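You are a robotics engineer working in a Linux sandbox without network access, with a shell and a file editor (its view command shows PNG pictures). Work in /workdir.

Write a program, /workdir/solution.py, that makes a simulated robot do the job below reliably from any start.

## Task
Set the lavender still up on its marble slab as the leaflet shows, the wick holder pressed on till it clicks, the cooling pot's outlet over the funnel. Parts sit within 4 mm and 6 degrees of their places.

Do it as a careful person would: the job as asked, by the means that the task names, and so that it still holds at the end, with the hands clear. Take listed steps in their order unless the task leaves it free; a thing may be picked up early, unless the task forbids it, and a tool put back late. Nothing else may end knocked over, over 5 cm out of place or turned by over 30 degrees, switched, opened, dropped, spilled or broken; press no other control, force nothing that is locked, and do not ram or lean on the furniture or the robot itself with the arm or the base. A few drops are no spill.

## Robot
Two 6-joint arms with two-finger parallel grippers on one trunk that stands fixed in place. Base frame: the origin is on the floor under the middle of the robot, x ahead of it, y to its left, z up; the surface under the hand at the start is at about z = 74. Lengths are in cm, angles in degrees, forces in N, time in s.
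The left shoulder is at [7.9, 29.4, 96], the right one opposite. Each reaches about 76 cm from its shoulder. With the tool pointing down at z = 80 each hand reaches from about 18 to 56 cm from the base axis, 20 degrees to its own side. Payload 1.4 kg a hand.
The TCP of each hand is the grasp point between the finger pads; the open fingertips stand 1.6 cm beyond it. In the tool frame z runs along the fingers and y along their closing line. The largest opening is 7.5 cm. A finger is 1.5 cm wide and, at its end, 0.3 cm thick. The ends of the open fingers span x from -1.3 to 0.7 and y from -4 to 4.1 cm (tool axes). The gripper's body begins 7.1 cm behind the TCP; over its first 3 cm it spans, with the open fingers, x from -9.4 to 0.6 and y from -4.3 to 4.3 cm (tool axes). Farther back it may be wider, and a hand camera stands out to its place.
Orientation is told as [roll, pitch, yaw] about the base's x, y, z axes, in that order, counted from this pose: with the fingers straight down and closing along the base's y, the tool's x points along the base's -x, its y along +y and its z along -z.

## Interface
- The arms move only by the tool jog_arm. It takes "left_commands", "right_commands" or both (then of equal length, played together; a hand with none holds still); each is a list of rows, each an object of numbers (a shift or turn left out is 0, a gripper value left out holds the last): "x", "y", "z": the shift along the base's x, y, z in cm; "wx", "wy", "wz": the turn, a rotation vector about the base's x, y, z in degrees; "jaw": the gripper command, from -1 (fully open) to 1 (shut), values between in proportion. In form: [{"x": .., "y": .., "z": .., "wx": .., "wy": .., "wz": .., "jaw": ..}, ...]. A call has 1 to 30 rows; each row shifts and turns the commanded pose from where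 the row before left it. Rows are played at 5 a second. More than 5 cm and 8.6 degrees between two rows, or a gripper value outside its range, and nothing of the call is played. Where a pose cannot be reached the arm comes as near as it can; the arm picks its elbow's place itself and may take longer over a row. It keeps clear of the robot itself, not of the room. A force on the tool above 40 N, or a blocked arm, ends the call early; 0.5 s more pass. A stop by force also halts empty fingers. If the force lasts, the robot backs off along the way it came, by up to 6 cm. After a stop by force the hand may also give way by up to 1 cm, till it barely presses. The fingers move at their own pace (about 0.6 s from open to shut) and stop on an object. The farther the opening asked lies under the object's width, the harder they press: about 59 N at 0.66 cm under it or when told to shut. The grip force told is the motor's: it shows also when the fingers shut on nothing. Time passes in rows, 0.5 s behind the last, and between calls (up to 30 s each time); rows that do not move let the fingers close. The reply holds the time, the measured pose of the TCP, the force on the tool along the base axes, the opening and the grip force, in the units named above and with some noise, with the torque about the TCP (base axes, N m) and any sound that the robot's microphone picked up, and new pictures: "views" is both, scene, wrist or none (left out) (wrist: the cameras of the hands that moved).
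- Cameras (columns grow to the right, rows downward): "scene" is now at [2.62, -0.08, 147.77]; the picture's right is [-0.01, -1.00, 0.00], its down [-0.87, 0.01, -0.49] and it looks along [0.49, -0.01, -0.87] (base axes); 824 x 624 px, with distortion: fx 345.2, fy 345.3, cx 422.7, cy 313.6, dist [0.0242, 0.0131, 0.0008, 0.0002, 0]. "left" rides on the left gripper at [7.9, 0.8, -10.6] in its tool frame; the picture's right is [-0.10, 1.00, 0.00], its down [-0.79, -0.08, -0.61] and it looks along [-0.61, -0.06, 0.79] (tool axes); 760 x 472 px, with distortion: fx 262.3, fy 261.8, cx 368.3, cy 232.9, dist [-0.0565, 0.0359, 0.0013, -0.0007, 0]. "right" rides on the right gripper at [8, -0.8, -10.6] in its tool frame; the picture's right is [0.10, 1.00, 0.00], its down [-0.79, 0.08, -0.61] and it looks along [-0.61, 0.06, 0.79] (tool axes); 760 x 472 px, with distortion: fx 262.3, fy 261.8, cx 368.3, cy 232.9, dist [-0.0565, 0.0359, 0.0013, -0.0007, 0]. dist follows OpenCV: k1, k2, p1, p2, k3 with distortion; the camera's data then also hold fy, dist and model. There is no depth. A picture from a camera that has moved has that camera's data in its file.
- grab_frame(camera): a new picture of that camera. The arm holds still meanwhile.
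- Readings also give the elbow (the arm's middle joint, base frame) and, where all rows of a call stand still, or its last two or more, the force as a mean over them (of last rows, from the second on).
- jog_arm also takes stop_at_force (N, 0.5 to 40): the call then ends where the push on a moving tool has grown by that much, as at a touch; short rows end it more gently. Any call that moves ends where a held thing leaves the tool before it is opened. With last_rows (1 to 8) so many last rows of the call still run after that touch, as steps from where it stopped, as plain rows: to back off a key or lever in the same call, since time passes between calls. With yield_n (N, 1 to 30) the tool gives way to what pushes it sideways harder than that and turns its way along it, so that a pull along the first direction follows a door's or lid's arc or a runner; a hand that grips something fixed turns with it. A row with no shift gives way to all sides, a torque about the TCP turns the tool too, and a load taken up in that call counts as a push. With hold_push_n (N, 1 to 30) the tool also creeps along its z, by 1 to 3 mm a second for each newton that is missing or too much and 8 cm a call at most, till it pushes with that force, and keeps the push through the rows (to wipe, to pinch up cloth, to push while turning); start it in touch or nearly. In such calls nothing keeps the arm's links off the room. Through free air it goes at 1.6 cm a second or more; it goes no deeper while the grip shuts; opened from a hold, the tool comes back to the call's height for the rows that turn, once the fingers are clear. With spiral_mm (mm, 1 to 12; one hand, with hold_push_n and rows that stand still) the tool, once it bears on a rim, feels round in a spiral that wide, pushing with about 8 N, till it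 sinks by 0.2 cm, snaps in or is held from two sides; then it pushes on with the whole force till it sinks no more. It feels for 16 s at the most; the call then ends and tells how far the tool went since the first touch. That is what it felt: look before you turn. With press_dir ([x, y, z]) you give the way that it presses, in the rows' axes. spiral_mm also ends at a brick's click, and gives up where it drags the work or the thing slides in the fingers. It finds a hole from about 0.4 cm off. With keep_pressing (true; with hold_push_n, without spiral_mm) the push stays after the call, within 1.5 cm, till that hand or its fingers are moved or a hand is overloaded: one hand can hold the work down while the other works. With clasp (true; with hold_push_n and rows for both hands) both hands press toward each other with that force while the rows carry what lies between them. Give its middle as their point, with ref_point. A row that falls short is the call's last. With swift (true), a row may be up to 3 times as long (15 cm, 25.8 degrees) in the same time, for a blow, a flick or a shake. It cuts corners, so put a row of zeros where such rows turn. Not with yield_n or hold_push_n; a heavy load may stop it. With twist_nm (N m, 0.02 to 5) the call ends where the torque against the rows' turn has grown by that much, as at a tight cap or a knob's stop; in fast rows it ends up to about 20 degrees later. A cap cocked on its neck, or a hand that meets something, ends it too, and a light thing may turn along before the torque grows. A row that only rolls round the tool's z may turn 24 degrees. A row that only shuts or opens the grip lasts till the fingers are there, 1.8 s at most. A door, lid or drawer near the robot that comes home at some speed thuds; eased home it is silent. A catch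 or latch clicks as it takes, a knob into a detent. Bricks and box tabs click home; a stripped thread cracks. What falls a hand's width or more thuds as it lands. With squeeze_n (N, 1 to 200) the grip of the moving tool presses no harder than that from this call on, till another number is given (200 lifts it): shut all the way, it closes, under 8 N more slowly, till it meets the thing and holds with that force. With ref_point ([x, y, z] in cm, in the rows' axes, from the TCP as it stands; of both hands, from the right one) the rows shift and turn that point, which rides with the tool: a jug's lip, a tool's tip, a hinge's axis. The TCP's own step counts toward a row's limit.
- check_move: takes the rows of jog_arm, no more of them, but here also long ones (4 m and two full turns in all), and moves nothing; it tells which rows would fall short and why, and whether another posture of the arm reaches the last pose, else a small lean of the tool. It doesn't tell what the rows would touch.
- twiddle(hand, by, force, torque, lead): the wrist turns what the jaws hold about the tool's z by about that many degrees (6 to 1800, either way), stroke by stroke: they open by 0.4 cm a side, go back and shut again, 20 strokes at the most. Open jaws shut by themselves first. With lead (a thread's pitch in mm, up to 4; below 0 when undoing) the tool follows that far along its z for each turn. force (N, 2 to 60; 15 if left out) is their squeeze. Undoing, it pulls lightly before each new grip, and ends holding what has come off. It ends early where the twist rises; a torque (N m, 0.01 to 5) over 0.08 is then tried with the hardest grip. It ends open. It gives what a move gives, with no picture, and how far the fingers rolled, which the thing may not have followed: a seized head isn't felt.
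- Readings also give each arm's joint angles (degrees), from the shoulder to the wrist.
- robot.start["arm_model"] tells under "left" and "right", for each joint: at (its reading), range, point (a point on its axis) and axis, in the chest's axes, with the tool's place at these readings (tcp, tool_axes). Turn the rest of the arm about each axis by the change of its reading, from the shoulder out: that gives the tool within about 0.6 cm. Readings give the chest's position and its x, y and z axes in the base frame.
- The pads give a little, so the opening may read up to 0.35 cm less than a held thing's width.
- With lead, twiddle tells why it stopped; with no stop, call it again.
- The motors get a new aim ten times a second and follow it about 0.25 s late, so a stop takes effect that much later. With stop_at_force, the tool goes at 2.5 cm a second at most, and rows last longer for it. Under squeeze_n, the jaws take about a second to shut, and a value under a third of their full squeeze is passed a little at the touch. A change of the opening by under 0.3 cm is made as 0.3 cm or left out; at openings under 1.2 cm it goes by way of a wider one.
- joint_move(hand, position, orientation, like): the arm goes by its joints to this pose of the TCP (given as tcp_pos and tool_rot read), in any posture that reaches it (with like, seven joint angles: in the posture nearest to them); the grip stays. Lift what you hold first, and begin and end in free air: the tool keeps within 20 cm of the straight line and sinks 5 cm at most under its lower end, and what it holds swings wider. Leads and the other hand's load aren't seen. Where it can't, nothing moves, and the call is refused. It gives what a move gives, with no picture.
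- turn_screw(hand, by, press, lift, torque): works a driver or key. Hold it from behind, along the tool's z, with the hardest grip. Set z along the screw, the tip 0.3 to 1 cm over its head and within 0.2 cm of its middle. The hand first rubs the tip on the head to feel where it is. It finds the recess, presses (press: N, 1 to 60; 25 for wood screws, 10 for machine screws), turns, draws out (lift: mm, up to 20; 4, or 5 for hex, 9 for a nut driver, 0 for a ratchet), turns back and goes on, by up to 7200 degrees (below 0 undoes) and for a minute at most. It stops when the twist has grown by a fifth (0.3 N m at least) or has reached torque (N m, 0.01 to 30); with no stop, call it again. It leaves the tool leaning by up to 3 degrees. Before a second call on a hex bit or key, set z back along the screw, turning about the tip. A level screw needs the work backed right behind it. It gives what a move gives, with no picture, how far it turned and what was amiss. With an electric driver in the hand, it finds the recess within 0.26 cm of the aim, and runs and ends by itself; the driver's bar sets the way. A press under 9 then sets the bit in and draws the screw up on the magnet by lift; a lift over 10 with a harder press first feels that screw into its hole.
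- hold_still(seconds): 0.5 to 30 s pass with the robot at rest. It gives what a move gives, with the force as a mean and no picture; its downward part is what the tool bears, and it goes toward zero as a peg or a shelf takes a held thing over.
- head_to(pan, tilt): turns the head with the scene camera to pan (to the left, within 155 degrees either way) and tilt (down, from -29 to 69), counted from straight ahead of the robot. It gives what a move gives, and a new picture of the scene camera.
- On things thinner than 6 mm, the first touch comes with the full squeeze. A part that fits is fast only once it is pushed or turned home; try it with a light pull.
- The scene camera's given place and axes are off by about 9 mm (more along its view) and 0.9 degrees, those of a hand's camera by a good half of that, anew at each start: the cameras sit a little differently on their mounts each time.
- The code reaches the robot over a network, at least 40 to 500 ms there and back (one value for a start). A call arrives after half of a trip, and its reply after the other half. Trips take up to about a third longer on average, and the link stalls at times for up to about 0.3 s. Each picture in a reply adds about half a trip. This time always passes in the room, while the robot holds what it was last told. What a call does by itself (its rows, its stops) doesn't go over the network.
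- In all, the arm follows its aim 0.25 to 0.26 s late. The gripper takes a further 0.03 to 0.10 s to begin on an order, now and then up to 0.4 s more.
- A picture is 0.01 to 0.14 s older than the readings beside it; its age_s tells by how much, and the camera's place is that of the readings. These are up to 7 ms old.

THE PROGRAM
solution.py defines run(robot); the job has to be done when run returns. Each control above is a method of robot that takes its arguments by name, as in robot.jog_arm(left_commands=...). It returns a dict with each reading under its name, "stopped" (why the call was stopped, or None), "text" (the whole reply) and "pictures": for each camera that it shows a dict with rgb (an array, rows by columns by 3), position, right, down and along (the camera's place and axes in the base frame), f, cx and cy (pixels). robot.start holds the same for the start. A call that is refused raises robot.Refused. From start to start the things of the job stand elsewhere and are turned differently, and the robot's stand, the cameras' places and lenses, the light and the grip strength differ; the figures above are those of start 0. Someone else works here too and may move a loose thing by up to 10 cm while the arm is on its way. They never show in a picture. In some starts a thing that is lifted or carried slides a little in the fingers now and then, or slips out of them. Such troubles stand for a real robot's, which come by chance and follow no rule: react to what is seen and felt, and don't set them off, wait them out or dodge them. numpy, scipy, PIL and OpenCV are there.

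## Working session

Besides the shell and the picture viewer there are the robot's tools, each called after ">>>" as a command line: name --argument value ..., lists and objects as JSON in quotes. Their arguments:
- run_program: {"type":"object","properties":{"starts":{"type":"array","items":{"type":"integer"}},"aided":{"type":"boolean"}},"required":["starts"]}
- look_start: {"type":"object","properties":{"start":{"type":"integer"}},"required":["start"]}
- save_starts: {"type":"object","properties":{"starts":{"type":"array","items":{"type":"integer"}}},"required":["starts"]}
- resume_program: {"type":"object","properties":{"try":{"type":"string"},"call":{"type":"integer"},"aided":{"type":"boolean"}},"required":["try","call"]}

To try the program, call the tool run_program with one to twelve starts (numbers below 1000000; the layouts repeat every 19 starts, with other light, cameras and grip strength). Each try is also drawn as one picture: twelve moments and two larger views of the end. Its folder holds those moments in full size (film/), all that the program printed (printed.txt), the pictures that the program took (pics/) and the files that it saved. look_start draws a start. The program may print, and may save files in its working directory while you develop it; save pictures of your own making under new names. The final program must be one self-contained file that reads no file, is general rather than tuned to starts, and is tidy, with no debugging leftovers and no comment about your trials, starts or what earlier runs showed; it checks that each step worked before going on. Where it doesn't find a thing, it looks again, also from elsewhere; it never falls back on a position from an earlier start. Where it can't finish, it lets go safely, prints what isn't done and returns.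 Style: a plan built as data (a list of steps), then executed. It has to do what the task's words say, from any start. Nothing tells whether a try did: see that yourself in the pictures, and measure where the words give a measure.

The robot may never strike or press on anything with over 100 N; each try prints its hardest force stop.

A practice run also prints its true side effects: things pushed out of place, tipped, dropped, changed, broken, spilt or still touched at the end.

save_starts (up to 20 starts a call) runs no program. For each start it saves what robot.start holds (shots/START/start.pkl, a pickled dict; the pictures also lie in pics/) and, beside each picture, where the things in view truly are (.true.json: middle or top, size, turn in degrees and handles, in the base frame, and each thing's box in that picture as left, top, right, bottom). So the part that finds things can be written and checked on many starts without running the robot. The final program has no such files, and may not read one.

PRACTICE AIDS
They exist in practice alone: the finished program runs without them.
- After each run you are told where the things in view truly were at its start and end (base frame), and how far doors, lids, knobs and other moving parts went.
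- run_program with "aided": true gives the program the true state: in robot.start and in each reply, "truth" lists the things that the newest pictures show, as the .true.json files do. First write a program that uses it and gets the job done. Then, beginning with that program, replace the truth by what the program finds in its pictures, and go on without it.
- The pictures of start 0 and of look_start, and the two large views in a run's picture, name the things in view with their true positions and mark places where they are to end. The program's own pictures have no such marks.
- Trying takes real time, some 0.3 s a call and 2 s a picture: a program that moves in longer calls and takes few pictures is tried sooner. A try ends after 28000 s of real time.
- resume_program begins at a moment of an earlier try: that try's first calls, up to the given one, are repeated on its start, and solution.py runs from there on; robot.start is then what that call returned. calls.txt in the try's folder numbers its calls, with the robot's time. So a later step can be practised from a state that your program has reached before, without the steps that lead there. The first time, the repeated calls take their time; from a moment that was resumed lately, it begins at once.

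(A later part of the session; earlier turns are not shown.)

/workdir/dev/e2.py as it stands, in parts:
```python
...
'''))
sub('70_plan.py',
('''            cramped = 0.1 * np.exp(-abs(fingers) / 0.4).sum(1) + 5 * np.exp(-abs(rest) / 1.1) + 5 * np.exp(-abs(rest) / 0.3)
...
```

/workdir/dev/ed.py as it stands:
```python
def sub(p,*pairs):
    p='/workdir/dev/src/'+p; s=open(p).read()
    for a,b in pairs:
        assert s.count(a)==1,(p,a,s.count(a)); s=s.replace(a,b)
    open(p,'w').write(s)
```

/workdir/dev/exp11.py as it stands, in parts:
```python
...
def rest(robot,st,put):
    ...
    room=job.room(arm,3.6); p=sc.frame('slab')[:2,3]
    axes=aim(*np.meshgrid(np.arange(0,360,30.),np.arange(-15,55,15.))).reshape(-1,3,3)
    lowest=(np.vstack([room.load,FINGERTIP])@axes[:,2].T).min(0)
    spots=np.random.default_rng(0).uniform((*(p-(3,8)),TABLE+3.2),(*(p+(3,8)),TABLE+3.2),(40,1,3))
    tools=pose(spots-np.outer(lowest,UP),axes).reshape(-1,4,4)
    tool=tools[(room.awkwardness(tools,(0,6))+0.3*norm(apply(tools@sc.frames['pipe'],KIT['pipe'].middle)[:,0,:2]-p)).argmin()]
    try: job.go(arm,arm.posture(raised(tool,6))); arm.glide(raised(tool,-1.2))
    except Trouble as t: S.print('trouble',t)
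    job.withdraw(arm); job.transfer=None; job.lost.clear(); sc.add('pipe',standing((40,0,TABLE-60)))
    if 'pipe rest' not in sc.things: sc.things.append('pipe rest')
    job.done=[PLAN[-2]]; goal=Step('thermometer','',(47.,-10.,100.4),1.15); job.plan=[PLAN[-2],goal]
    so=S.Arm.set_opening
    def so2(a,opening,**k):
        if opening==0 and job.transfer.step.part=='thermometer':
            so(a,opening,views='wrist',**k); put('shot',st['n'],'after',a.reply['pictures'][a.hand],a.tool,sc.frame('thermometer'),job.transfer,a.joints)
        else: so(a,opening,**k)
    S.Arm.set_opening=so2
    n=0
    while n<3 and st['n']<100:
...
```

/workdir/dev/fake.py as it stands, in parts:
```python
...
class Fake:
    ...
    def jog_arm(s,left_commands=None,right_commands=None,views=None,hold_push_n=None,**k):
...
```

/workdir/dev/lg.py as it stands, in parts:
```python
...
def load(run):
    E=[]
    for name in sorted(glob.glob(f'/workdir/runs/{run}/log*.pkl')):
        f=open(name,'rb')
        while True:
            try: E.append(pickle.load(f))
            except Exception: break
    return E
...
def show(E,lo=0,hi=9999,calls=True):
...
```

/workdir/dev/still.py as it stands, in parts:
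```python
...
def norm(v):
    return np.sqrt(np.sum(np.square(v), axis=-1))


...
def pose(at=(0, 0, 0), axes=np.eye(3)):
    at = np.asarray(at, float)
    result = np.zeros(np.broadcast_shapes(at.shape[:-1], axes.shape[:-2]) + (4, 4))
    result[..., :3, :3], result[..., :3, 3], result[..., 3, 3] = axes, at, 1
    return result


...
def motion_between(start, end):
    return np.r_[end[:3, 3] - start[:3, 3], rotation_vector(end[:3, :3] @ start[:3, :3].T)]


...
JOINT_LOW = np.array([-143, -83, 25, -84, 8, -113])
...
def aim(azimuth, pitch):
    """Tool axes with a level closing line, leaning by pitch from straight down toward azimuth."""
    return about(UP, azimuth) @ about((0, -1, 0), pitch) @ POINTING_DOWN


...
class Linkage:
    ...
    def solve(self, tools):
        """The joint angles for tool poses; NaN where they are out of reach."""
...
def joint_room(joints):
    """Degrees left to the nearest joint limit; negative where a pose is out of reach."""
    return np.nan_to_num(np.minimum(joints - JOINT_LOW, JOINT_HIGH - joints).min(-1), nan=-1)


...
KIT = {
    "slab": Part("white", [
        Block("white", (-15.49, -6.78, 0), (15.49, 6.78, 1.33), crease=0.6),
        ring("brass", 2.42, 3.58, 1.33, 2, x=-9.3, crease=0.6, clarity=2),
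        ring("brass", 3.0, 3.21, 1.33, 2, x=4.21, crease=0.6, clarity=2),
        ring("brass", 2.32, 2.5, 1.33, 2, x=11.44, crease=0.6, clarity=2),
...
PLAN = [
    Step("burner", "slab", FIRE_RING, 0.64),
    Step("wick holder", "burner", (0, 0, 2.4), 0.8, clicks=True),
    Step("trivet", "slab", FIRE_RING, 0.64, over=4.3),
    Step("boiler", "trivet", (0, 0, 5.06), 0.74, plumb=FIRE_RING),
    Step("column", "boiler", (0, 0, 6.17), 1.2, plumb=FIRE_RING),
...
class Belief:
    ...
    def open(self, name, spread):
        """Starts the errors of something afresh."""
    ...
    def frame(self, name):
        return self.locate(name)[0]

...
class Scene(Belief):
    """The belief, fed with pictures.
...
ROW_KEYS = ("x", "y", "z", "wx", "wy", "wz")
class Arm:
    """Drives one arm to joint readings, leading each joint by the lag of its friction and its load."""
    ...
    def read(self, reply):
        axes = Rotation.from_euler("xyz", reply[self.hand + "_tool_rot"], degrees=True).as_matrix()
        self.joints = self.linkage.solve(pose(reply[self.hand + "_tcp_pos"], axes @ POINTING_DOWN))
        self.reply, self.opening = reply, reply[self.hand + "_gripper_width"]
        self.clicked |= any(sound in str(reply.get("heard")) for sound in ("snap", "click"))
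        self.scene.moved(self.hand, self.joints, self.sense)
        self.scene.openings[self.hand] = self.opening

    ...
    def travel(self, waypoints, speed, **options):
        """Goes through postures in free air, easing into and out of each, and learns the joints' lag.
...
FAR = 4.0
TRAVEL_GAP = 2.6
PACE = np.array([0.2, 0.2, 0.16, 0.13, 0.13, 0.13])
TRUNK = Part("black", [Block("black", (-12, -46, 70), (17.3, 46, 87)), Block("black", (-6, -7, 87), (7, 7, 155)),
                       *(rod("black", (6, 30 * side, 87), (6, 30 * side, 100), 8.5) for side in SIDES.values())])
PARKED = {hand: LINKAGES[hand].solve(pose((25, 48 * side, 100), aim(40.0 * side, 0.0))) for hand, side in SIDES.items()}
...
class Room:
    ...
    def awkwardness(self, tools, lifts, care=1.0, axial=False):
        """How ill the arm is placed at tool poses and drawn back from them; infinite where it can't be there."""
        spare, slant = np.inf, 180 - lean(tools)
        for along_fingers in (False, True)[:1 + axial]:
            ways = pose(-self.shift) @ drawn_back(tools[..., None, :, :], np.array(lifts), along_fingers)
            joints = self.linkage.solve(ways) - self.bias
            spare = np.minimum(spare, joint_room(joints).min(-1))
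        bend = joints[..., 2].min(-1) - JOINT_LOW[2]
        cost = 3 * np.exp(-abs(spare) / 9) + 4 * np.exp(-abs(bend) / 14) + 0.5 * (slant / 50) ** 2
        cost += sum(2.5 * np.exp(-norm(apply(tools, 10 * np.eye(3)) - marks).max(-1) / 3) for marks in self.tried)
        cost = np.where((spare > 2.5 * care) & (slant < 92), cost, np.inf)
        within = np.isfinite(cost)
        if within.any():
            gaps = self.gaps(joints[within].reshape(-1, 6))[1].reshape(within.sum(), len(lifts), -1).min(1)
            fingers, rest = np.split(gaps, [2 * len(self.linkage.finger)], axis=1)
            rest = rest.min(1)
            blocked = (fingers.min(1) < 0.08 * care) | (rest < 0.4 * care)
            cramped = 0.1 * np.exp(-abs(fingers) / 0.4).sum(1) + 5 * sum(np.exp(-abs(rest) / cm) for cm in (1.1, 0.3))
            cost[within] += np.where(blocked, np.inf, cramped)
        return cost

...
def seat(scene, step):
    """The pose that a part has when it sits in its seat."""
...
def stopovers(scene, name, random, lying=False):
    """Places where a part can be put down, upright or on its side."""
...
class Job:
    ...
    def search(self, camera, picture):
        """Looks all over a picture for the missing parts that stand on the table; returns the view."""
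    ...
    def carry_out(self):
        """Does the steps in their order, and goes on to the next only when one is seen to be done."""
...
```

```bash
cd /workdir/dev; export OMP_NUM_THREADS=1 OPENBLAS_NUM_THREADS=1; cp ../runs/045_start2000/solution.py ../solution.py; cat /tmp/t59.txt; grep -n "JOINT_LOW\b.*=\|JOINT_LOW,.*=" -A1 src/20_arm.py; grep -n -A5 "def joint_room" src/*.py; python t54.py 052 48 29 67 162 2>&1 | sed -e 's/ base .*bias/ bias/' | cut -c1-200
```

```text
037_start1 56 true [57.4, -20.8, 75.0] 42  | 1.23 [ 55.9 -22.   74.9] lean 41 | 1.10 [ 55.7 -22.   74.9] lean 41
037_start10 40 true [76.6, -38.8, 75.1] 0  | 0.89 [ 77.  -38.2  75. ] lean 0 | 0.91 [ 76.9 -38.2  75. ] lean 1
037_start14 53 true [50.2, -36.2, 75.0] 42  | 1.39 [ 49.6 -36.2  75.1] lean 41 | 1.30 [ 49.5 -35.5  76. ] lean 139
037_start5 86 true [47.4, -47.3, 75.5] 90  | 0.00  | 0.00 
037_start5 97 true [47.4, -47.3, 75.5] 90  | 0.00  | 0.00 
037_start5 106 true [47.4, -47.3, 75.5] 90  | 0.00  | 0.00 
037_start5 120 true [47.4, -47.3, 75.5] 90  | 0.00  | 0.00 
037_start5 158 true [47.4, -47.3, 75.5] 90  | 0.00  | 0.00 
037_start52 55 true [51.3, -33.8, 75.5] 90  | 1.20 [ 51.  -34.5  75.5] lean 89 | 1.10 [ 50.8 -35.6  75.5] lean 90
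038_start10 43 true [76.6, -38.8, 75.1] 0  | 0.81 [ 76.9 -39.   74.8] lean 1 | 0.86 [ 76.7 -38.8  74.9] lean 0
038_start14 55 true [50.4, -36.6, 75.0] 42  | 1.26 [ 49.9 -36.7  74.9] lean 43 | 1.17 [ 49.9 -36.7  74.9] lean 42
038_start5 97 true [42.1, -54.4, 75.0] 42  | 0.33 [ 39.7 -57.   75.2] lean 3 | 0.34 [ 39.7 -57.   75.2] lean 3
038_start5 124 true [42.1, -54.4, 75.0] 42  | 1.15 [ 41.7 -55.   75. ] lean 43 | 1.09 [ 41.7 -55.   75. ] lean 43
044_start105 312 true [76.6, -38.8, 75.1] 0  | 0.81 [ 77.4 -38.1  75. ] lean 2 | 0.80 [ 77.3 -38.1  75. ] lean 1
4:JOINT_LOW = np.array([-143, -83, 25, -84, 8, -113])
5-JOINT_HIGH = np.array([168, 113, 165, 84, 172, 113])
--
119:    return np.nan_to_num(np.minimum(joints - JOINT_LOW, JOINT_HIGH - joints).min(-1), nan=-1)
120-
src/20_arm.py:117:def joint_room(joints):
src/20_arm.py-118-    """Degrees left to the nearest joint limit; negative where a pose is out of reach."""
src/20_arm.py-119-    return np.nan_to_num(np.minimum(joints - JOINT_LOW, JOINT_HIGH - joints).min(-1), nan=-1)
src/20_arm.py-120-
src/20_arm.py-121-
src/20_arm.py-122-LINKAGES = {hand: Linkage(hand) for hand in SIDES}
== 48
  PLAN 12.3 m1 p58.0
   see 59 d 71.90->72.47 z 74.01 q 0.47 eye z 7.4 sd [ 0.24  0.05  0.09] bias [-0.55  1.12 -2.58]  | 15.3 p58.7 el28 | 15.3 p58.7 el28
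   trouble the thermometer stands elsewhere than it seemed
  PLAN 18.2 m2 p58.7
   see 63 d 72.47->72.59 z 74.01 q 0.53 eye z 5.7 sd [ 0.24  0.05  0.06] bias [-0.55  1.13 -2.58]  | 16.3 p58.7 el26 | 16.3 p58.7 el26
   see 64 d 72.59->72.81 z 74.00 q 0.65 eye z 3.0 sd [ 0.19  0.05  0.03] bias [-0.56  1.11 -2.56]  | inf | inf
   trouble out of the right arm's reach
   trouble no arm can take the thermometer to its place
== 29
  PLAN 13.5 m1 p58.0
   see 56 d 72.23->72.73 z 74.00 q 0.47 eye z 7.3 sd [ 0.25  0.06  0.1 ] bias [-0.36  0.84 -2.41]  | 16.0 p58.7 el27 | 16.0 p58.7 el27
   trouble the thermometer stands elsewhere than it seemed
  PLAN 19.1 m2 p58.7
   see 59 d 72.73->72.66 z 74.00 q 0.60 eye z 5.3 sd [ 0.25  0.05  0.06] bias [-0.36  0.84 -2.41]  | 15.5 p58.7 el28 | 15.5 p58.7 el28
   see 60 d 72.66->72.84 z 74.00 q 0.65 eye z 2.7 sd [ 0.19  0.04  0.03] bias [-0.38  0.83 -2.39]  | 17.5 p59.3 el28 | 17.5 p59.3 el28
   trouble out of the right arm's reach
  PLAN 22.4 m2 p59.3
   see 64 d 72.84->72.75 z 74.00 q 0.50 eye z 6.1 sd [ 0.21  0.05  0.06] bias [-0.37  0.83 -2.39]  | 16.3 p58.7 el26 | 16.3 p58.7 el26
   see 65 d 72.75->72.86 z 74.00 q 0.62 eye z 2.8 sd [ 0.18  0.05  0.03] bias [-0.36  0.83 -2.4 ]  | 17.7 p59.3 el27 | 17.7 p59.3 el27
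   see 67 d 72.86->72.90 z 74.00 q 0.65 eye z 1.9 sd [ 0.15  0.04  0.03] bias [-0.37  0.83 -2.41]  | 18.1 p59.3 el26 | 18.1 p59.3 el26
   see 69 d 72.90->72.96 z 74.00 q 0.76 eye z 1.3 sd [ 0.14  0.04  0.03] bias [-0.36  0.83 -2.44]  | 18.7 p59.3 el25 | 18.7 p59.3 el25
   gripped 2.88
  PLAN 19.7 m2 p59.3
   see 76 d 72.96->72.83 z 74.01 q 0.44 eye z 6.9 sd [ 0.24  0.07  0.09] bias [-0.35  0.84 -2.44]  | 17.3 p59.3 el28 | 17.3 p59.3 el28
   see 77 d 72.83->72.94 z 74.00 q 0.66 eye z 2.8 sd [ 0.18  0.05  0.03] bias [-0.37  0.84 -2.44]  | 18.5 p59.3 el26 | 18.5 p59.3 el26
   see 79 d 72.94->72.99 z 73.99 q 0.68 eye z 1.6 sd [ 0.16  0.05  0.03] bias [-0.35  0.83 -2.46]  | inf | inf
   see 81 d 72.99->73.02 z 74.00 q 0.76 eye z 1.6 sd [ 0.14  0.04  0.03] bias [-0.34  0.85 -2.5 ]  | inf | inf
   gripped 2.88
   trouble no arm can take the thermometer to its place
== 67
  PLAN 12.7 m1 p58.0
   see 56 d 72.05->72.67 z 74.00 q 0.54 eye z 6.9 sd [ 0.25  0.05  0.08] bias [-0.43  0.72 -2.29]  | 16.1 p58.7 el27 | 16.1 p58.7 el27
   trouble the thermometer stands elsewhere than it seemed
  PLAN 19.1 m2 p58.7
   see 59 d 72.67->72.70 z 74.00 q 0.53 eye z 6.5 sd [ 0.23  0.05  0.07] bias [-0.43  0.71 -2.28]  | 16.5 p58.7 el26 | 16.5 p58.7 el26
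   see 60 d 72.70->72.78 z 74.00 q 0.64 eye z 3.1 sd [ 0.18  0.05  0.03] bias [-0.42  0.69 -2.26]  | 17.6 p59.3 el28 | 17.6 p59.3 el28
   trouble out of the right arm's reach
  PLAN 22.5 m2 p59.3
   see 63 d 72.78->72.62 z 74.00 q 0.55 eye z 6.1 sd [ 0.24  0.05  0.07] bias [-0.43  0.69 -2.27]  | 15.8 p58.7 el28 | 15.8 p58.7 el28
   see 64 d 72.62->72.65 z 74.00 q 0.67 eye z 2.9 sd [ 0.19  0.04  0.03] bias [-0.43  0.69 -2.27]  | 16.0 p58.7 el27 | 16.0 p58.7 el27
   see 66 d 72.65->72.70 z 74.00 q 0.65 eye z 1.9 sd [ 0.17  0.04  0.03] bias [-0.42  0.68 -2.28]  | 16.5 p58.7 el26 | 16.5 p58.7 el26
   see 68 d 72.70->72.74 z 74.00 q 0.75 eye z 1.4 sd [ 0.15  0.04  0.03] bias [-0.43  0.69 -2.28]  | 17.3 p59.3 el28 | 17.3 p59.3 el28
   gripped 2.88
  PLAN 18.3 m2 p59.3
   see 75 d 72.74->72.40 z 74.01 q 0.46 eye z 7.1 sd [ 0.23  0.06  0.08] bias [-0.42  0.69 -2.28]  | 14.2 p58.7 el30 | 14.2 p58.7 el30
   see 76 d 72.40->72.51 z 74.00 q 0.79 eye z 2.5 sd [ 0.18  0.04  0.03] bias [-0.43  0.7  -2.3 ]  | 15.0 p58.7 el28 | 15.0 p58.7 el28
   see 78 d 72.51->72.56 z 73.99 q 0.77 eye z 1.8 sd [ 0.16  0.04  0.03] bias [-0.43  0.7  -2.31]  | 15.5 p58.7 el27 | 15.5 p58.7 el27
   gripped 2.88
  PLAN 16.4 m2 p58.7
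   see 85 d 72.56->72.82 z 74.01 q 0.48 eye z 7.3 sd [ 0.24  0.06  0.09] bias [-0.42  0.7  -2.31]  | inf | inf
   trouble the thermometer stands elsewhere than it seemed
   trouble no arm can take the thermometer to its place
== 162
  PLAN 12.0 m1 p58.0
   see 58 d 72.06->72.49 z 74.00 q 0.42 eye z 7.1 sd [ 0.25  0.05  0.1 ] bias [ 0.01  0.01 -1.87]  | 14.0 p58.0 el28 | 14.0 p58.0 el28
   trouble the thermometer stands elsewhere than it seemed
  PLAN 17.2 m2 p58.0
   see 62 d 72.49->72.55 z 74.00 q 0.44 eye z 6.8 sd [ 0.24  0.05  0.09] bias [ 0.02  0.02 -1.88]  | 14.5 p58.0 el27 | 14.5 p58.0 el27
   see 63 d 72.55->72.76 z 74.00 q 0.67 eye z 2.7 sd [ 0.18  0.04  0.03] bias [ 0.01  0.01 -1.88]  | 16.0 p58.7 el27 | 16.0 p58.7 el27
   trouble out of the right arm's reach
  PLAN 21.1 m2 p58.7
   see 66 d 72.76->72.70 z 74.00 q 0.52 eye z 5.2 sd [ 0.25  0.04  0.06] bias [ 0.01  0.01 -1.89]  | 15.5 p58.7 el28 | 15.5 p58.7 el28
   see 67 d 72.70->72.83 z 74.00 q 0.72 eye z 2.5 sd [ 0.19  0.04  0.03] bias [ 0.02 -0.   -1.88]  | 17.2 p59.3 el28 | 17.2 p59.3 el28
   see 69 d 72.83->72.89 z 74.00 q 0.76 eye z 1.2 sd [ 0.15  0.04  0.03] bias [ 0.01 -0.   -1.89]  | 17.7 p59.3 el27 | 17.7 p59.3 el27
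   gripped 2.9
  PLAN 18.6 m2 p59.3
   see 76 d 72.89->72.53 z 74.02 q 0.46 eye z 6.4 sd [ 0.22  0.05  0.07] bias [ 0.02  0.   -1.88]  | 14.2 p58.0 el28 | 14.2 p58.0 el28
   see 77 d 72.53->72.67 z 74.00 q 0.64 eye z 1.6 sd [ 0.17  0.04  0.03] bias [ 0.01  0.01 -1.91]  | 15.3 p58.7 el29 | 15.3 p58.7 el29
   see 79 d 72.67->72.75 z 74.00 q 0.65 eye z 0.7 sd [ 0.16  0.04  0.03] bias [ 0.02  0.01 -1.92]  | 16.1 p58.7 el27 | 16.1 p58.7 el27
   gripped 2.87
  PLAN 17.0 m2 p58.7
   see 86 d 72.75->72.62 z 74.02 q 0.45 eye z 6.5 sd [ 0.24  0.06  0.08] bias [ 0.03  0.01 -1.92]  | 14.9 p58.7 el30 | 14.9 p58.7 el30
   see 87 d 72.62->72.83 z 73.99 q 0.70 eye z 2.1 sd [ 0.17  0.04  0.03] bias [ 0.03  0.02 -1.95]  | 17.6 p59.3 el28 | 17.6 p59.3 el28
   trouble out of the right arm's reach
  PLAN 20.7 m2 p59.3
   see 91 d 72.83->72.59 z 74.01 q 0.49 eye z 5.4 sd [ 0.23  0.05  0.06] bias [ 0.02  0.04 -1.95]  | 14.8 p58.7 el30 | 14.8 p58.7 el30
   see 92 d 72.59->72.73 z 74.00 q 0.68 eye z 2.1 sd [ 0.18  0.04  0.03] bias [ 0.02  0.05 -1.96]  | 15.9 p58.7 el28 | 15.9 p58.7 el28
   see 94 d 72.73->72.79 z 74.00 q 0.78 eye z 1.0 sd [ 0.15  0.04  0.03] bias [ 0.03  0.05 -1.98]  | 16.4 p58.7 el27 | 16.4 p58.7 el27
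   see 96 d 72.79->72.84 z 73.99 q 0.62 eye z 0.7 sd [ 0.14  0.03  0.03] bias [ 0.02  0.06 -1.98]  | 17.0 p58.7 el26 | 17.0 p58.7 el26
   gripped 2.87
```

```bash
cd /workdir/dev; export OMP_NUM_THREADS=1 OPENBLAS_NUM_THREADS=1; python - <<'EOF'
import pickle
s=pickle.load(open('../shots/1017/start.pkl','rb'))
m=s['arm_model']['right']
print([(j['range']) for j in (m['joints'] if 'joints' in m else m)] if not isinstance(m,dict) or 'joints' in m else m)
EOF
sed -n 1,60p src/20_arm.py; cat > t60.py <<'EOF'
from lg import *
import os
np.set_printoptions(precision=1,suppress=True,linewidth=200)
k=0
for run in sorted(os.path.basename(p) for p in glob.glob('/workdir/runs/03[578]*')+glob.glob('/workdir/runs/04[6789]*')+glob.glob('/workdir/runs/05*')):
    E=load(run)
    for e in E:
        if e[0]=='call' and k<1: print([type(x) for x in e],str(e)[:1500]); k+=1
    break
EOF
python t60.py; grep -h -i "reach" ../runs/0[345]*/calls.txt | cut -c1-250 | head; sed -n 1,60p logger.py
```

```text
{'at': [-44.83, 22.76, 0.0, 81.86, 74.23, 90.45, -44.03], 'range': [[-148.0, 173.0], [-88.0, 118.0], [0.0, 0.0], [2.0, 175.0], [-88.0, 88.0], [2.0, 178.0], [-118.0, 118.0]], 'point': [[6.0, -30.0, -4.09], [7.42, -31.41, 0.0], [7.42, -31.41, 0.0], [14.66, -38.61, 24.35], [32.55, -56.39, 23.97], [35.45, -59.28, 16.65], [32.68, -56.57, 13.04]], 'axis': [[0.0, 0.0, 1.0], [0.7051, 0.7092, 0.0], [0.0, 0.0, 0.0], [0.7051, 0.7092, 0.0], [0.7051, 0.7092, 0.0], [-0.709, 0.7049, -0.0202], [0.0089, -0.0198, -0.9998]], 'slides': [False, False, False, False, False, False, False], 'tcp': [28.4, -56.77, -0.1], 'tool_axes': [[-0.9999, 0.014, -0.0091], [0.0141, 0.9997, -0.0196], [0.0089, -0.0198, -0.9998]]}
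# ---------------------------------------------------------------------------------- arm model

SIDES = {"left": 1, "right": -1}
JOINT_LOW = np.array([-143, -83, 25, -84, 8, -113])
JOINT_HIGH = np.array([168, 113, 165, 84, 172, 113])
STRAIGHT_AHEAD = np.array([0, 0, 90, 0, 90, 0])
POINTING_DOWN = np.diag([-1.0, 1.0, -1.0])
# Each link that weighs on the joints: its number, its middle in the straight-ahead posture, and its newtons.
LINK_WEIGHTS = ((1, (2, 0, 13), 14), (2, (14, 0, 30), 10), (3, (32, 0, 35), 4.5), (4, (34, 0, 32), 4),
                (5, (42, 0, 31.5), 7))
WIDEST = 7.5
PAD = np.array([-0.2, 0, 0.9])
FINGERTIP = np.array([(0.7, 0, 1.85), (-0.55, 0, 1.85)])
MOUNTS = {"left": pose((7.95, 0.78, -10.59), rotation((-0.4964, -0.5471, 1.6018))),
          "right": pose((7.97, -0.76, -10.58), rotation((-0.5333, -0.4837, 1.4157)))}
# One finger's outline as its camera sees it: x, y outward from the pad, z in the tool frame.
FINGER = np.array([(-4.8, 0.02, -4.2), (-1.6, 0, 0.47), (-0.52, 0, 1.58), (0.48, 0, 1.56),
                   (0.57, 0.21, 1.49), (0.6, 0.68, -1.24), (0.58, 1.89, -4.07)])


def aim(azimuth, pitch):
    """Tool axes with a level closing line, leaning by pitch from straight down toward azimuth."""
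    return about(UP, azimuth) @ about((0, -1, 0), pitch) @ POINTING_DOWN


def drawn_back(tools, distance, axial):
    """Tool poses drawn back along the fingers, or else straight up."""
    return tools @ pose(-np.multiply.outer(distance, UP)) if axial else raised(tools, distance)


def finger_spheres():
    rows = []
    for z in (1.65, 1.05, 0.3, -0.5, -1.4, -2.4, -3.5, -4.7, -6.0):
        radius = np.interp(z, (-6.0, -4.1, -1.3, 1.5), (1.5, 1.05, 0.42, 0.17))
        front, back = 0.7 - radius, np.interp(z, (-6.5, 0.4, 1.6), (-8.3, -1.5, -0.4)) + radius
        count = int((front - back) / max(0.6, 1.5 * radius)) + 2
        rows += [(x, radius, z, radius) for x in np.linspace(front, back, count)]
    return np.array(rows)


class Linkage:
    """The nominal kinematics of one arm, and spheres that fill its links."""

    def __init__(self, hand):
        self.side = side = SIDES[hand]
        self.base = np.array([6, 30 * side, 96.0])
        self.pivots = self.base + [(0, 0, 0), (2, 0, 0), (2, 0, 26.4), (26.5, 0, 32.4), *[(33.9, 0, 32.4)] * 2]
        self.axes = np.array([(0, 0, -side), (0, 1, 0), (0, 1, 0), (0, 1, 0), (0, 0, side), (-side, 0, 0)], float)
        self.tip = pose(self.base + (50.53, 0, 28), np.array([[0, 0, 1], [0, 1, 0], [-1, 0, 0.0]]))
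        self.limbs = [(1, [(2, 0, z, 5) for z in (8, 14, 20)] + [(2, 0, 26.4, 6.5)]),
                      (2, [(x, 0, 32.4, 4.2) for x in (4, 9, 14, 18, 22, 26.5)]),
                      (3, [(33.9, 0, 39.4, 4.7), (30, 0, 36, 3)]),
                      (4, [(33.9, 0, 32.4, 4.0)])]
        camera = apply(MOUNTS[hand], np.array(list(product((-0.5, 0.5), (-0.5, 0.5), (-1.55, -0.55)))))
        stalk = np.linspace(camera.mean(0), (-2, 0, -13.5), 8)[1:]
        body = [(x, y, -8.4, 1.9) for x in (-1, -4.4, -7.8) for y in (-2.9, 0, 2.9)]
        self.hand = np.array(body + [(-4.4, 0, -11, 3.4), (-4.4, 0, -13.8, 3.4)]
                             + [(*point, 0.62) for point in np.vstack([camera, stalk])])
        self.finger = finger_spheres()
        self.limb_count = sum(len(rows) for _, rows in self.limbs)
[<class 'str'>, <class 'int'>, <class 'str'>, <class 'str'>, <class 'dict'>, <class 'dict'>, <class 'NoneType'>, <class 'float'>, <class 'str'>, <class 'str'>] ('call', 1, '', 'joint_move', {'hand': 'left', 'position': [28.370000000000005, 42.540000000000006, 95.31], 'orientation': [-0.2999999999999988, 2.2000000000000157, 0.7999999999999962], 'like': [-24.86062628097807, 7.47629929074516, 0.0, 103.16560310990235, 71.4893562173989, 90.62279320733971, -24.04328135478514]}, {'stopped': None, 'text': 'time: 1.0\nleft_tcp_pos: [28.34, 42.55, 95.31]\nleft_tool_rot: [-0.3, 2.2, 0.8]\nleft_ft_force: [-0.6, -0.6, 0.0]\nleft_wrist_torque: [0.01, -0.02, 0.06]\nleft_gripper_width: 7.49\nleft_grasp_force: 0.0\nleft_joint angles: [-24.9, 7.5, 0.0, 103.2, 71.5, 90.6, -24.1]\nleft_elbow: [10.91, 32.31, 122.19]\nright_tcp_pos: [34.59, -19.05, 95.61]\nright_tool_rot: [0.5, -0.5, 0.5]\nright_ft_force: [-0.6, -0.4, 0.0]\nright_wrist_torque: [-0.01, -0.01, -0.02]\nright_gripper_width: 7.49\nright_grasp_force: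 0.0\nright_joint angles: [18.3, 16.2, 0.0, 91.3, 71.9, 89.7, 17.8]\nright_elbow: [14.89, -27.1, 121.39]\nchest position: [-0.0, -0.0, 95.99]\nchest axes: [[1.0, 0.0, 0.0], [0.0, 1.0, 0.0], [0.0, 0.0, 1.0]]\nhead pan, tilt: [-8.6, 50.4]', 'time': 1.0, 'left_tcp_pos': [28.34, 42.55, 95.31], 'left_tool_rot': [-0.3, 2.2, 0.8], 'left_ft_force': [-0.6, -0.6, 0.0], 'left_wrist_torque': [0.01, -0.02, 0.06], 'left_gripper_width': 7.49, 'left_grasp_force': 0.0, 'left_joint angles': [-24.9, 7.5, 0.0, 103.2, 71.5, 90.6, -24.1], 'left_elbow': [10.91, 32.31, 122.19], 'right_tcp_pos': [34.59, -19.05, 95.61], 'right_tool_rot': [0.5, -0.5, 0.5], 'right_ft_force': 
"""dev wrapper: runs still.run and logs"""
import sys,os,time,pickle,copy,traceback,cv2,numpy as np
import still as S
from lay import NAMES
CAP=480
def run(robot,main=None,hook=None):
    t0=time.time(); fs=[open('log00.pkl','wb')]; st={'truth':{}, 'n':0,'step':'','pic':None}
    def put(*e):
        if fs[-1].tell()>30e6: fs.append(open(f'log{len(fs):02}.pkl','wb'))
        pickle.dump(e,fs[-1]); fs[-1].flush()
    def truth(r):
        T={NAMES[t['name']]:t for t in r.get('truth',None) or [] if t['name'] in NAMES}; st['truth']=T; return T
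    class Spy:
        Refused=robot.Refused; start=robot.start
        def __getattr__(s,name):
            def call(**k):
                if st['n']>CAP: raise RuntimeError('call cap')
                r=hook(robot,name,k,stack(),st) if hook else getattr(robot,name)(**k); st['n']+=1; st['time']=r.get('time')
                put('call',st['n'],st['step'],name,k,{a:b for a,b in r.items() if a not in('pictures','truth')},truth(r) if r.get('pictures') else None,time.time()-t0,sys._getframe(1).f_code.co_name,stack()); return r
            return call
    def stack(): return '/'.join(x.name for x in traceback.extract_stack() if x.filename.endswith('still.py') and x.name not in('run','jog','follow','play'))
    view,see,nt=S.Scene.view,S.Scene.see,S.next_transfer
    def view2(s,camera,picture): st['pic']=picture; return view(s,camera,picture)
    def see2(s,v,camera,main=None,mishap=None):
        before=pickle.dumps(s); fits=see(s,v,camera,main,mishap); doubts={main:mishap} if main else None; p=dict(st['pic']); p['rgb']=cv2.imencode('.png',p['rgb'])[1]
        put('see',st['n'],st['step'],camera,p,before,doubts,{n:(x.quality,x.surprise,x.outline.share) for n,x in fits.items()},{n:s.frame(n) for n in list(s.frames)+list(S.SIDES)},st['truth'],stack()); return fits
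    def nt2(scene,step,*a,**k):
        st['step']=step.part; t=nt(scene,step,*a,**k); t and put('plan',st['n'],step.part,t); return t
    S.Scene.view,S.Scene.see,S.next_transfer=view2,see2,nt2
    fo=S.Arm.follow
    def fo2(a,postures,**k):
        q0,l0,lag=a.joints,a.load,a.lag; fo(a,postures,**k); put('follow',st['n'],st['step'],dict(h=a.hand,q0=q0,goal=postures[-1],q=a.joints,cmd=a.command,sense=a.sense,load0=l0,load=a.load,give=a.give(a.joints),lag=lag,stack=stack()))
    S.Arm.follow=fo2
    def pr(*a): put('print',st['n'],st['step'],' '.join(map(str,a))); print(f'[{st["n"]}]',*a)
    S.print=pr
    try: main(Spy(),st,put) if main else S.run(Spy())
    except Exception: print(traceback.format_exc())
    print('calls',st['n'],'sim',st.get('time'),'real',round(time.time()-t0))
```

```bash
cd /workdir/dev; export OMP_NUM_THREADS=1 OPENBLAS_NUM_THREADS=1; cat > t60.py <<'EOF'
from lg import *
import os,re
np.set_printoptions(precision=1,suppress=True,linewidth=200)
rows=[]
for run in sorted(os.path.basename(p) for p in glob.glob('/workdir/runs/03[578]*')+glob.glob('/workdir/runs/04[6789]*')+glob.glob('/workdir/runs/05*')):
    E=load(run); txt=''
    for e in E:
        if e[0]=='call':
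            m=re.search(r'[^\n]*reach[^\n]*',e[5]['text']); txt+=m[0][:150] if m else ''
        if e[0]=='follow':
            d=e[3]
            if d['cmd'][2]<25.2 or txt: rows.append((d['cmd'][2],d['goal'][2],d['q'][2],d['q0'][2],run,e[1],txt))
            txt=''
rows.sort()
for r in rows[:45]+[r for r in rows[45:] if r[-1]][:20]: print('cmd %.1f goal %.1f got %.1f from %.1f'%r[:4],*r[4:])
print(len(rows))
EOF
python t60.py; grep -n "JOINT_LOW" still.py; for v in 1 5 8 10 12; do grep -h "^JOINT_LOW" src_v$v/20_arm.py; done
```

```text
cmd 25.0 goal 18.9 got 22.8 from 22.7 051_start86 101 
cmd 25.0 goal 19.0 got 23.7 from 22.8 051_start86 103 
cmd 25.0 goal 19.1 got 22.7 from 23.7 051_start86 99 
cmd 25.0 goal 19.6 got 23.5 from 23.7 051_start86 105 
cmd 25.0 goal 19.8 got 23.7 from 24.6 051_start86 97 
cmd 25.0 goal 20.1 got 25.5 from 23.6 051_start162 79 
cmd 25.0 goal 20.7 got 24.6 from 25.2 051_start86 95 
cmd 25.0 goal 21.2 got 23.6 from 25.6 051_start162 77 
cmd 25.0 goal 21.7 got 25.6 from 26.3 051_start162 75 
cmd 25.0 goal 21.9 got 26.3 from 26.0 051_start162 73 
cmd 25.0 goal 22.6 got 26.0 from 25.7 051_start162 71 
cmd 25.0 goal 22.7 got 25.3 from 23.5 051_start86 93 
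cmd 25.0 goal 23.6 got 25.8 from 25.1 051_start162 69 
cmd 25.0 goal 24.1 got 24.5 from 25.7 051_start86 68 
cmd 25.0 goal 25.1 got 24.7 from 83.7 050_start86 64 
cmd 25.0 goal 25.2 got 23.5 from 25.2 051_start67 85 
cmd 25.0 goal 25.2 got 25.7 from 25.8 052_start162 68 
cmd 25.0 goal 25.4 got 25.2 from 25.4 052_start86 92 
cmd 25.0 goal 25.4 got 25.1 from 27.5 051_start162 67 
cmd 25.0 goal 25.6 got 26.6 from 27.2 052_start29 78 
cmd 25.0 goal 25.6 got 21.1 from 92.3 038_start10 47 
cmd 25.0 goal 25.6 got 25.9 from 28.8 052_start86 68 
cmd 25.0 goal 25.7 got 21.6 from 26.3 048_start105 55 
cmd 25.0 goal 25.7 got 25.4 from 25.8 052_start86 90 
cmd 25.0 goal 25.7 got 22.7 from 92.4 038_start10 53 
cmd 25.0 goal 25.8 got 25.3 from 27.9 050_start86 71 
cmd 25.0 goal 25.8 got 22.9 from 30.0 048_start105 53 
cmd 25.0 goal 25.9 got 25.9 from 24.5 052_start143 87 
cmd 25.0 goal 26.0 got 25.4 from 26.9 048_start238 92 
cmd 25.0 goal 26.0 got 20.1 from 26.2 052_start124 63 
cmd 25.0 goal 26.1 got 26.9 from 27.8 048_start238 91 
cmd 25.0 goal 26.1 got 28.7 from 28.1 048_start238 84 
cmd 25.0 goal 26.2 got 25.4 from 26.7 048_start162 76 
cmd 25.0 goal 26.3 got 23.7 from 26.2 052_start67 60 
cmd 25.0 goal 26.1 got 24.3 from 29.5 051_start86 91 
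cmd 25.0 goal 26.3 got 25.5 from 28.4 051_start124 79 
cmd 25.1 goal 26.4 got 26.7 from 28.3 048_start162 75 
cmd 25.1 goal 26.4 got 25.7 from 27.9 051_start86 66 
cmd 25.1 goal 26.3 got 24.9 from 26.7 051_start86 79 
cmd 25.2 goal 26.3 got 28.6 from 28.0 048_start238 87 
cmd 25.2 goal 26.4 got 25.5 from 28.6 048_start238 88 
cmd 27.2 goal 28.5 got 28.8 from 31.8 050_start105 70 right hand out of reach, approached as far as the arm can: row 1 (row 1: the arm is stretched; short by 0.0 cm and 3.0 degrees)
cmd 27.3 goal 28.7 got 30.4 from 32.3 050_start2005 77 right hand out of reach, approached as far as the arm can: row 1 (row 1: the arm is stretched; short by 0.0 cm and 3.0 degrees)
cmd 31.3 goal 32.4 got 30.2 from 31.8 051_start143 90 right hand out of reach, approached as far as the arm can: row 1 (row 1: the arm is stretched; short by 0.0 cm and 4.0 degrees)
44
310:JOINT_LOW = np.array([-143, -83, 25, -84, 8, -113])
425:    return np.nan_to_num(np.minimum(joints - JOINT_LOW, JOINT_HIGH - joints).min(-1), nan=-1)
1597:        return np.clip(posture + lead, JOINT_LOW, JOINT_HIGH)
1749:        bend = joints[..., 2].min(-1) - JOINT_LOW[2]
JOINT_LOW = np.array([-143, -83, 25, -84, 8, -113])
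JOINT_LOW = np.array([-143, -83, 25, -84, 8, -113])
JOINT_LOW = np.array([-143, -83, 25, -84, 8, -113])
JOINT_LOW = np.array([-143, -83, 25, -84, 8, -113])
JOINT_LOW = np.array([-143, -83, 25, -84, 8, -113])
```

```bash
cd /workdir/dev; cat > exp12.py <<'EOF'
"""practice: how far the elbow can be straightened"""
import re,numpy as np, still as S
from still import *
def run(robot):
    S.JOINT_LOW[2]=10
    sc=Scene(); arm=Arm(robot,sc,'right')
    q=arm.linkage.solve(pose((74,-40,97),aim(-7.,62.))); print(q)
    q0=arm.linkage.solve(pose((55,-38,102),aim(-7.,40.))); arm.travel(np.array([arm.joints,q0,q]),1.0)
    for el in (27,25,23.5,22,20.5,19,17):
        p=q.copy(); p[2]=el; p[1]+=(q[2]-el)/2; p[3]+=(q[2]-el)/2*0
        texts=[]; jog=robot.jog_arm
        tool=arm.linkage.tool(p); m=motion_between(arm.linkage.tool(arm.command),tool)*np.repeat([1,np.degrees(1)],3); n=int(max(norm(m[:3])/1,norm(m[3:])/2))+2
        r=robot.jog_arm(right_commands=[dict(zip(ROW_KEYS,map(float,m/n)))]*n+[{'z':0.}]*5); arm.command=p
        print(el,np.round(p,1),r['right_joint angles'],r['right_tcp_pos'],re.findall(r'[^\n]*reach[^\n]*',r['text']))
EOF
printf "import sys; sys.path.insert(0,'/workdir/dev')\nfrom exp12 import run\n" > ../solution.py
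```

```text
(no output)
```

>>> run_program --starts '[105]' --aided true

```text
start 105: the program ran to its end; ended at 19 s after 8 calls; force stops 0; side effects: none; picture: runs/053_start105/film.png
truly, at the start (base frame, cm): marble slab middle [46.1, -13.7, 75.0], turned -87.0 degrees; spirit burner middle [43.3, 40.5, 75.6], turned -68.0 degrees; iron trivet middle [44.1, 14.3, 76.9], turned 82.0 degrees; copper boiler middle [56.3, 14.7, 77.7], turned -88.0 degrees; copper column middle [67.9, 27.1, 76.8], turned 163.0 degrees; lavender sieve middle [33.0, 22.7, 77.0], turned 168.0 degrees; onion dome middle [55.5, 26.1, 77.3], turned 91.0 degrees; scent flask middle [42.3, -37.6, 76.5], turned -73.0 degrees; little funnel middle [50.5, -37.7, 75.4], turned -24.0 degrees; walnut pedestal middle [33.2, -23.1, 77.5], turned -175.0 degrees; cooling pot middle [61.5, -18.0, 77.7], turned 68.0 degrees; cooling coil middle [36.3, -53.1, 79.2], turned -56.0 degrees; swan neck pipe middle [63.5, -43.0, 79.4], turned -90.0 degrees; still thermometer middle [76.6, -38.8, 75.1], turned 100.0 degrees; wick holder middle [61.1, 0.0, 74.9], turned -10.0 degrees; pipe holder middle [61.0, -43.0, 77.2], turned -90.0 degrees
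truly, at the end (base frame, cm): marble slab middle [46.1, -13.7, 75.0], turned -87.0 degrees; spirit burner middle [43.3, 40.5, 75.6], turned -68.0 degrees; iron trivet middle [44.1, 14.3, 76.9], turned 82.0 degrees; copper boiler middle [56.3, 14.7, 77.7], turned -88.0 degrees; copper column middle [67.9, 27.1, 76.8], turned 163.0 degrees; lavender sieve middle [33.0, 22.7, 77.0], turned 168.0 degrees; onion dome middle [55.5, 26.1, 77.3], turned 91.0 degrees; scent flask middle [42.3, -37.6, 76.5], turned -73.0 degrees; little funnel middle [50.5, -37.7, 75.4], turned -24.0 degrees; walnut pedestal middle [33.2, -23.1, 77.5], turned -175.0 degrees; cooling pot middle [61.5, -18.0, 77.7], turned 68.0 degrees; cooling coil middle [36.3, -53.1, 79.2], turned -56.0 degrees; swan neck pipe middle [63.5, -43.0, 79.4], turned -90.0 degrees; still thermometer middle [76.6, -38.8, 75.1], turned 100.0 degrees; wick holder middle [61.1, 0.0, 74.9], turned -10.0 degrees; pipe holder middle [61.0, -43.0, 77.2], turned -90.0 degrees
[-8.67296849 58.31954539 40.20332721 19.4872544  88.52290277 -0.78558518]
27 [-8.7 64.9 27.  19.5 88.5 -0.8] [-8.7, 63.7, 0.0, 25.8, 20.9, 88.6, -1.0] [76.31, -40.47, 101.42] []
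25 [-8.7 65.9 25.  19.5 88.5 -0.8] [-8.7, 65.9, 0.0, 21.7, 22.1, 88.6, -1.0] [76.7, -40.47, 101.6] []
23.5 [-8.7 66.7 23.5 19.5 88.5 -0.8] [-8.7, 67.1, 0.0, 19.6, 22.8, 88.6, -1.0] [76.85, -40.49, 101.49] []
22 [-8.7 67.4 22.  19.5 88.5 -0.8] [-8.7, 66.9, 0.0, 20.1, 21.5, 88.6, -1.0] [77.04, -40.54, 101.81] []
20.5 [-8.7 68.2 20.5 19.5 88.5 -0.8] [-8.7, 67.8, 0.0, 18.5, 21.7, 88.6, -1.0] [77.24, -40.55, 101.88] []
19 [-8.7 68.9 19.  19.5 88.5 -0.8] [-8.7, 68.7, 0.0, 17.3, 20.2, 88.6, -1.0] [77.67, -40.64, 102.38] []
17 [-8.7 69.9 17.  19.5 88.5 -0.8] [-8.7, 69.4, 0.0, 16.3, 19.7, 88.6, -1.0] [77.89, -40.68, 102.52] []
```

```bash
cd /workdir/dev; export OMP_NUM_THREADS=1 OPENBLAS_NUM_THREADS=1; python - <<'EOF'
from ed import sub
sub('20_arm.py',("JOINT_LOW = np.array([-143, -83, 25, -84, 8, -113])","JOINT_LOW = np.array([-143, -83, 20.5, -84, 8, -113])"))
sub('70_plan.py',("TRAVEL_GAP = 2.6\n","TRAVEL_GAP = 2.6\n# Plans keep the elbow bent by this many degrees, so that some reach is left for what a close look may show.\nLEAST_BEND = 25.0\n"),
("""            spare = np.minimum(spare, joint_room(joints).min(-1))
        bend = joints[..., 2].min(-1) - JOINT_LOW[2]
""","""            bend = joints[..., 2].min(-1) - LEAST_BEND
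            spare = np.minimum(spare, np.fmin(joint_room(joints).min(-1), bend))
"""))
s=open('exp11.py').read()
i=s.index("    job.done=[PLAN[-2]]"); j=s.index("def run(robot)")
s=s[:i]+"""    things=[(KIT['slab'],sc.frame('slab'))]
    stops=[x for x in islice(stopovers(sc,'thermometer',job.random),120) if norm(np.array(x.seat[:2])-(48,-7))>13 and x.seat[1]<0]
    stops=stops or list(islice(stopovers(sc,'thermometer',job.random),5))
    goal=min(stops,key=lambda x:norm(np.array(x.seat[:2])-(50,-27)))
    job.done=[PLAN[-2]]; job.plan=[PLAN[-2],goal]; S.print('goal',np.round(goal.seat,1))
    adv=job.advance
    def adv2(step):
        adv(step)
        if goal in job.done: raise KeyboardInterrupt
    job.advance=adv2
    th=job.take_hold
    def th2(arm): th(arm); S.print('gripped',job.transfer.step.part,arm.opening,'m',job.transfer.grip.meagre,'elbow',round(arm.joints[2],1))
    job.take_hold=th2
    try: job.carry_out()
    except KeyboardInterrupt: S.print('DONE')
    except Trouble as t: S.print('STOPPED',t)
"""+s[j:].replace('CAP=125','CAP=115')
open('exp13.py','w').write(s)
EOF
./build.sh; grep -n -B3 -A8 "bend = joints" still.py; printf "import sys; sys.path.insert(0,'/workdir/dev')\nfrom exp13 import run\n" > ../solution.py; python -c "import exp13"; python t54.py 052 48 2>&1 | sed -e 's/ base .*bias/ bias/' | cut -c1-200
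```

```text
1747-        for along_fingers in (False, True)[:1 + axial]:
1748-            ways = pose(-self.shift) @ drawn_back(tools[..., None, :, :], np.array(lifts), along_fingers)
1749-            joints = self.linkage.solve(ways) - self.bias
1750:            bend = joints[..., 2].min(-1) - LEAST_BEND
1751-            spare = np.minimum(spare, np.fmin(joint_room(joints).min(-1), bend))
1752-        cost = 3 * np.exp(-abs(spare) / 9) + 4 * np.exp(-abs(bend) / 14) + 0.5 * (slant / 50) ** 2
1753-        cost += sum(2.5 * np.exp(-norm(apply(tools, 10 * np.eye(3)) - marks).max(-1) / 3) for marks in self.tried)
1754-        cost = np.where((spare > 2.5 * care) & (slant < 92), cost, np.inf)
1755-        within = np.isfinite(cost)
1756-        if within.any():
1757-            gaps = self.gaps(joints[within].reshape(-1, 6))[1].reshape(within.sum(), len(lifts), -1).min(1)
1758-            fingers, rest = np.split(gaps, [2 * len(self.linkage.finger)], axis=1)
== 48
  PLAN 12.3 m1 p58.0
   see 59 d 71.90->72.47 z 74.01 q 0.47 eye z 7.4 sd [ 0.24  0.05  0.09] bias [-0.55  1.12 -2.58]  | 15.3 p58.7 el28 | 15.3 p58.7 el28
   trouble the thermometer stands elsewhere than it seemed
  PLAN 18.2 m2 p58.7
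   see 63 d 72.47->72.59 z 74.01 q 0.53 eye z 5.7 sd [ 0.24  0.05  0.06] bias [-0.55  1.13 -2.58]  | 16.3 p58.7 el26 | 16.3 p58.7 el26
   see 64 d 72.59->72.81 z 74.00 q 0.65 eye z 3.0 sd [ 0.19  0.05  0.03] bias [-0.56  1.11 -2.56]  | inf | inf
   trouble out of the right arm's reach
   trouble no arm can take the thermometer to its place
```

```bash
cd /workdir/dev; sed -i 's/standing((40,0,TABLE-60))/standing((-90,0,TABLE-60))/' exp13.py; grep -c "(-90,0" exp13.py
```

```text
1
```

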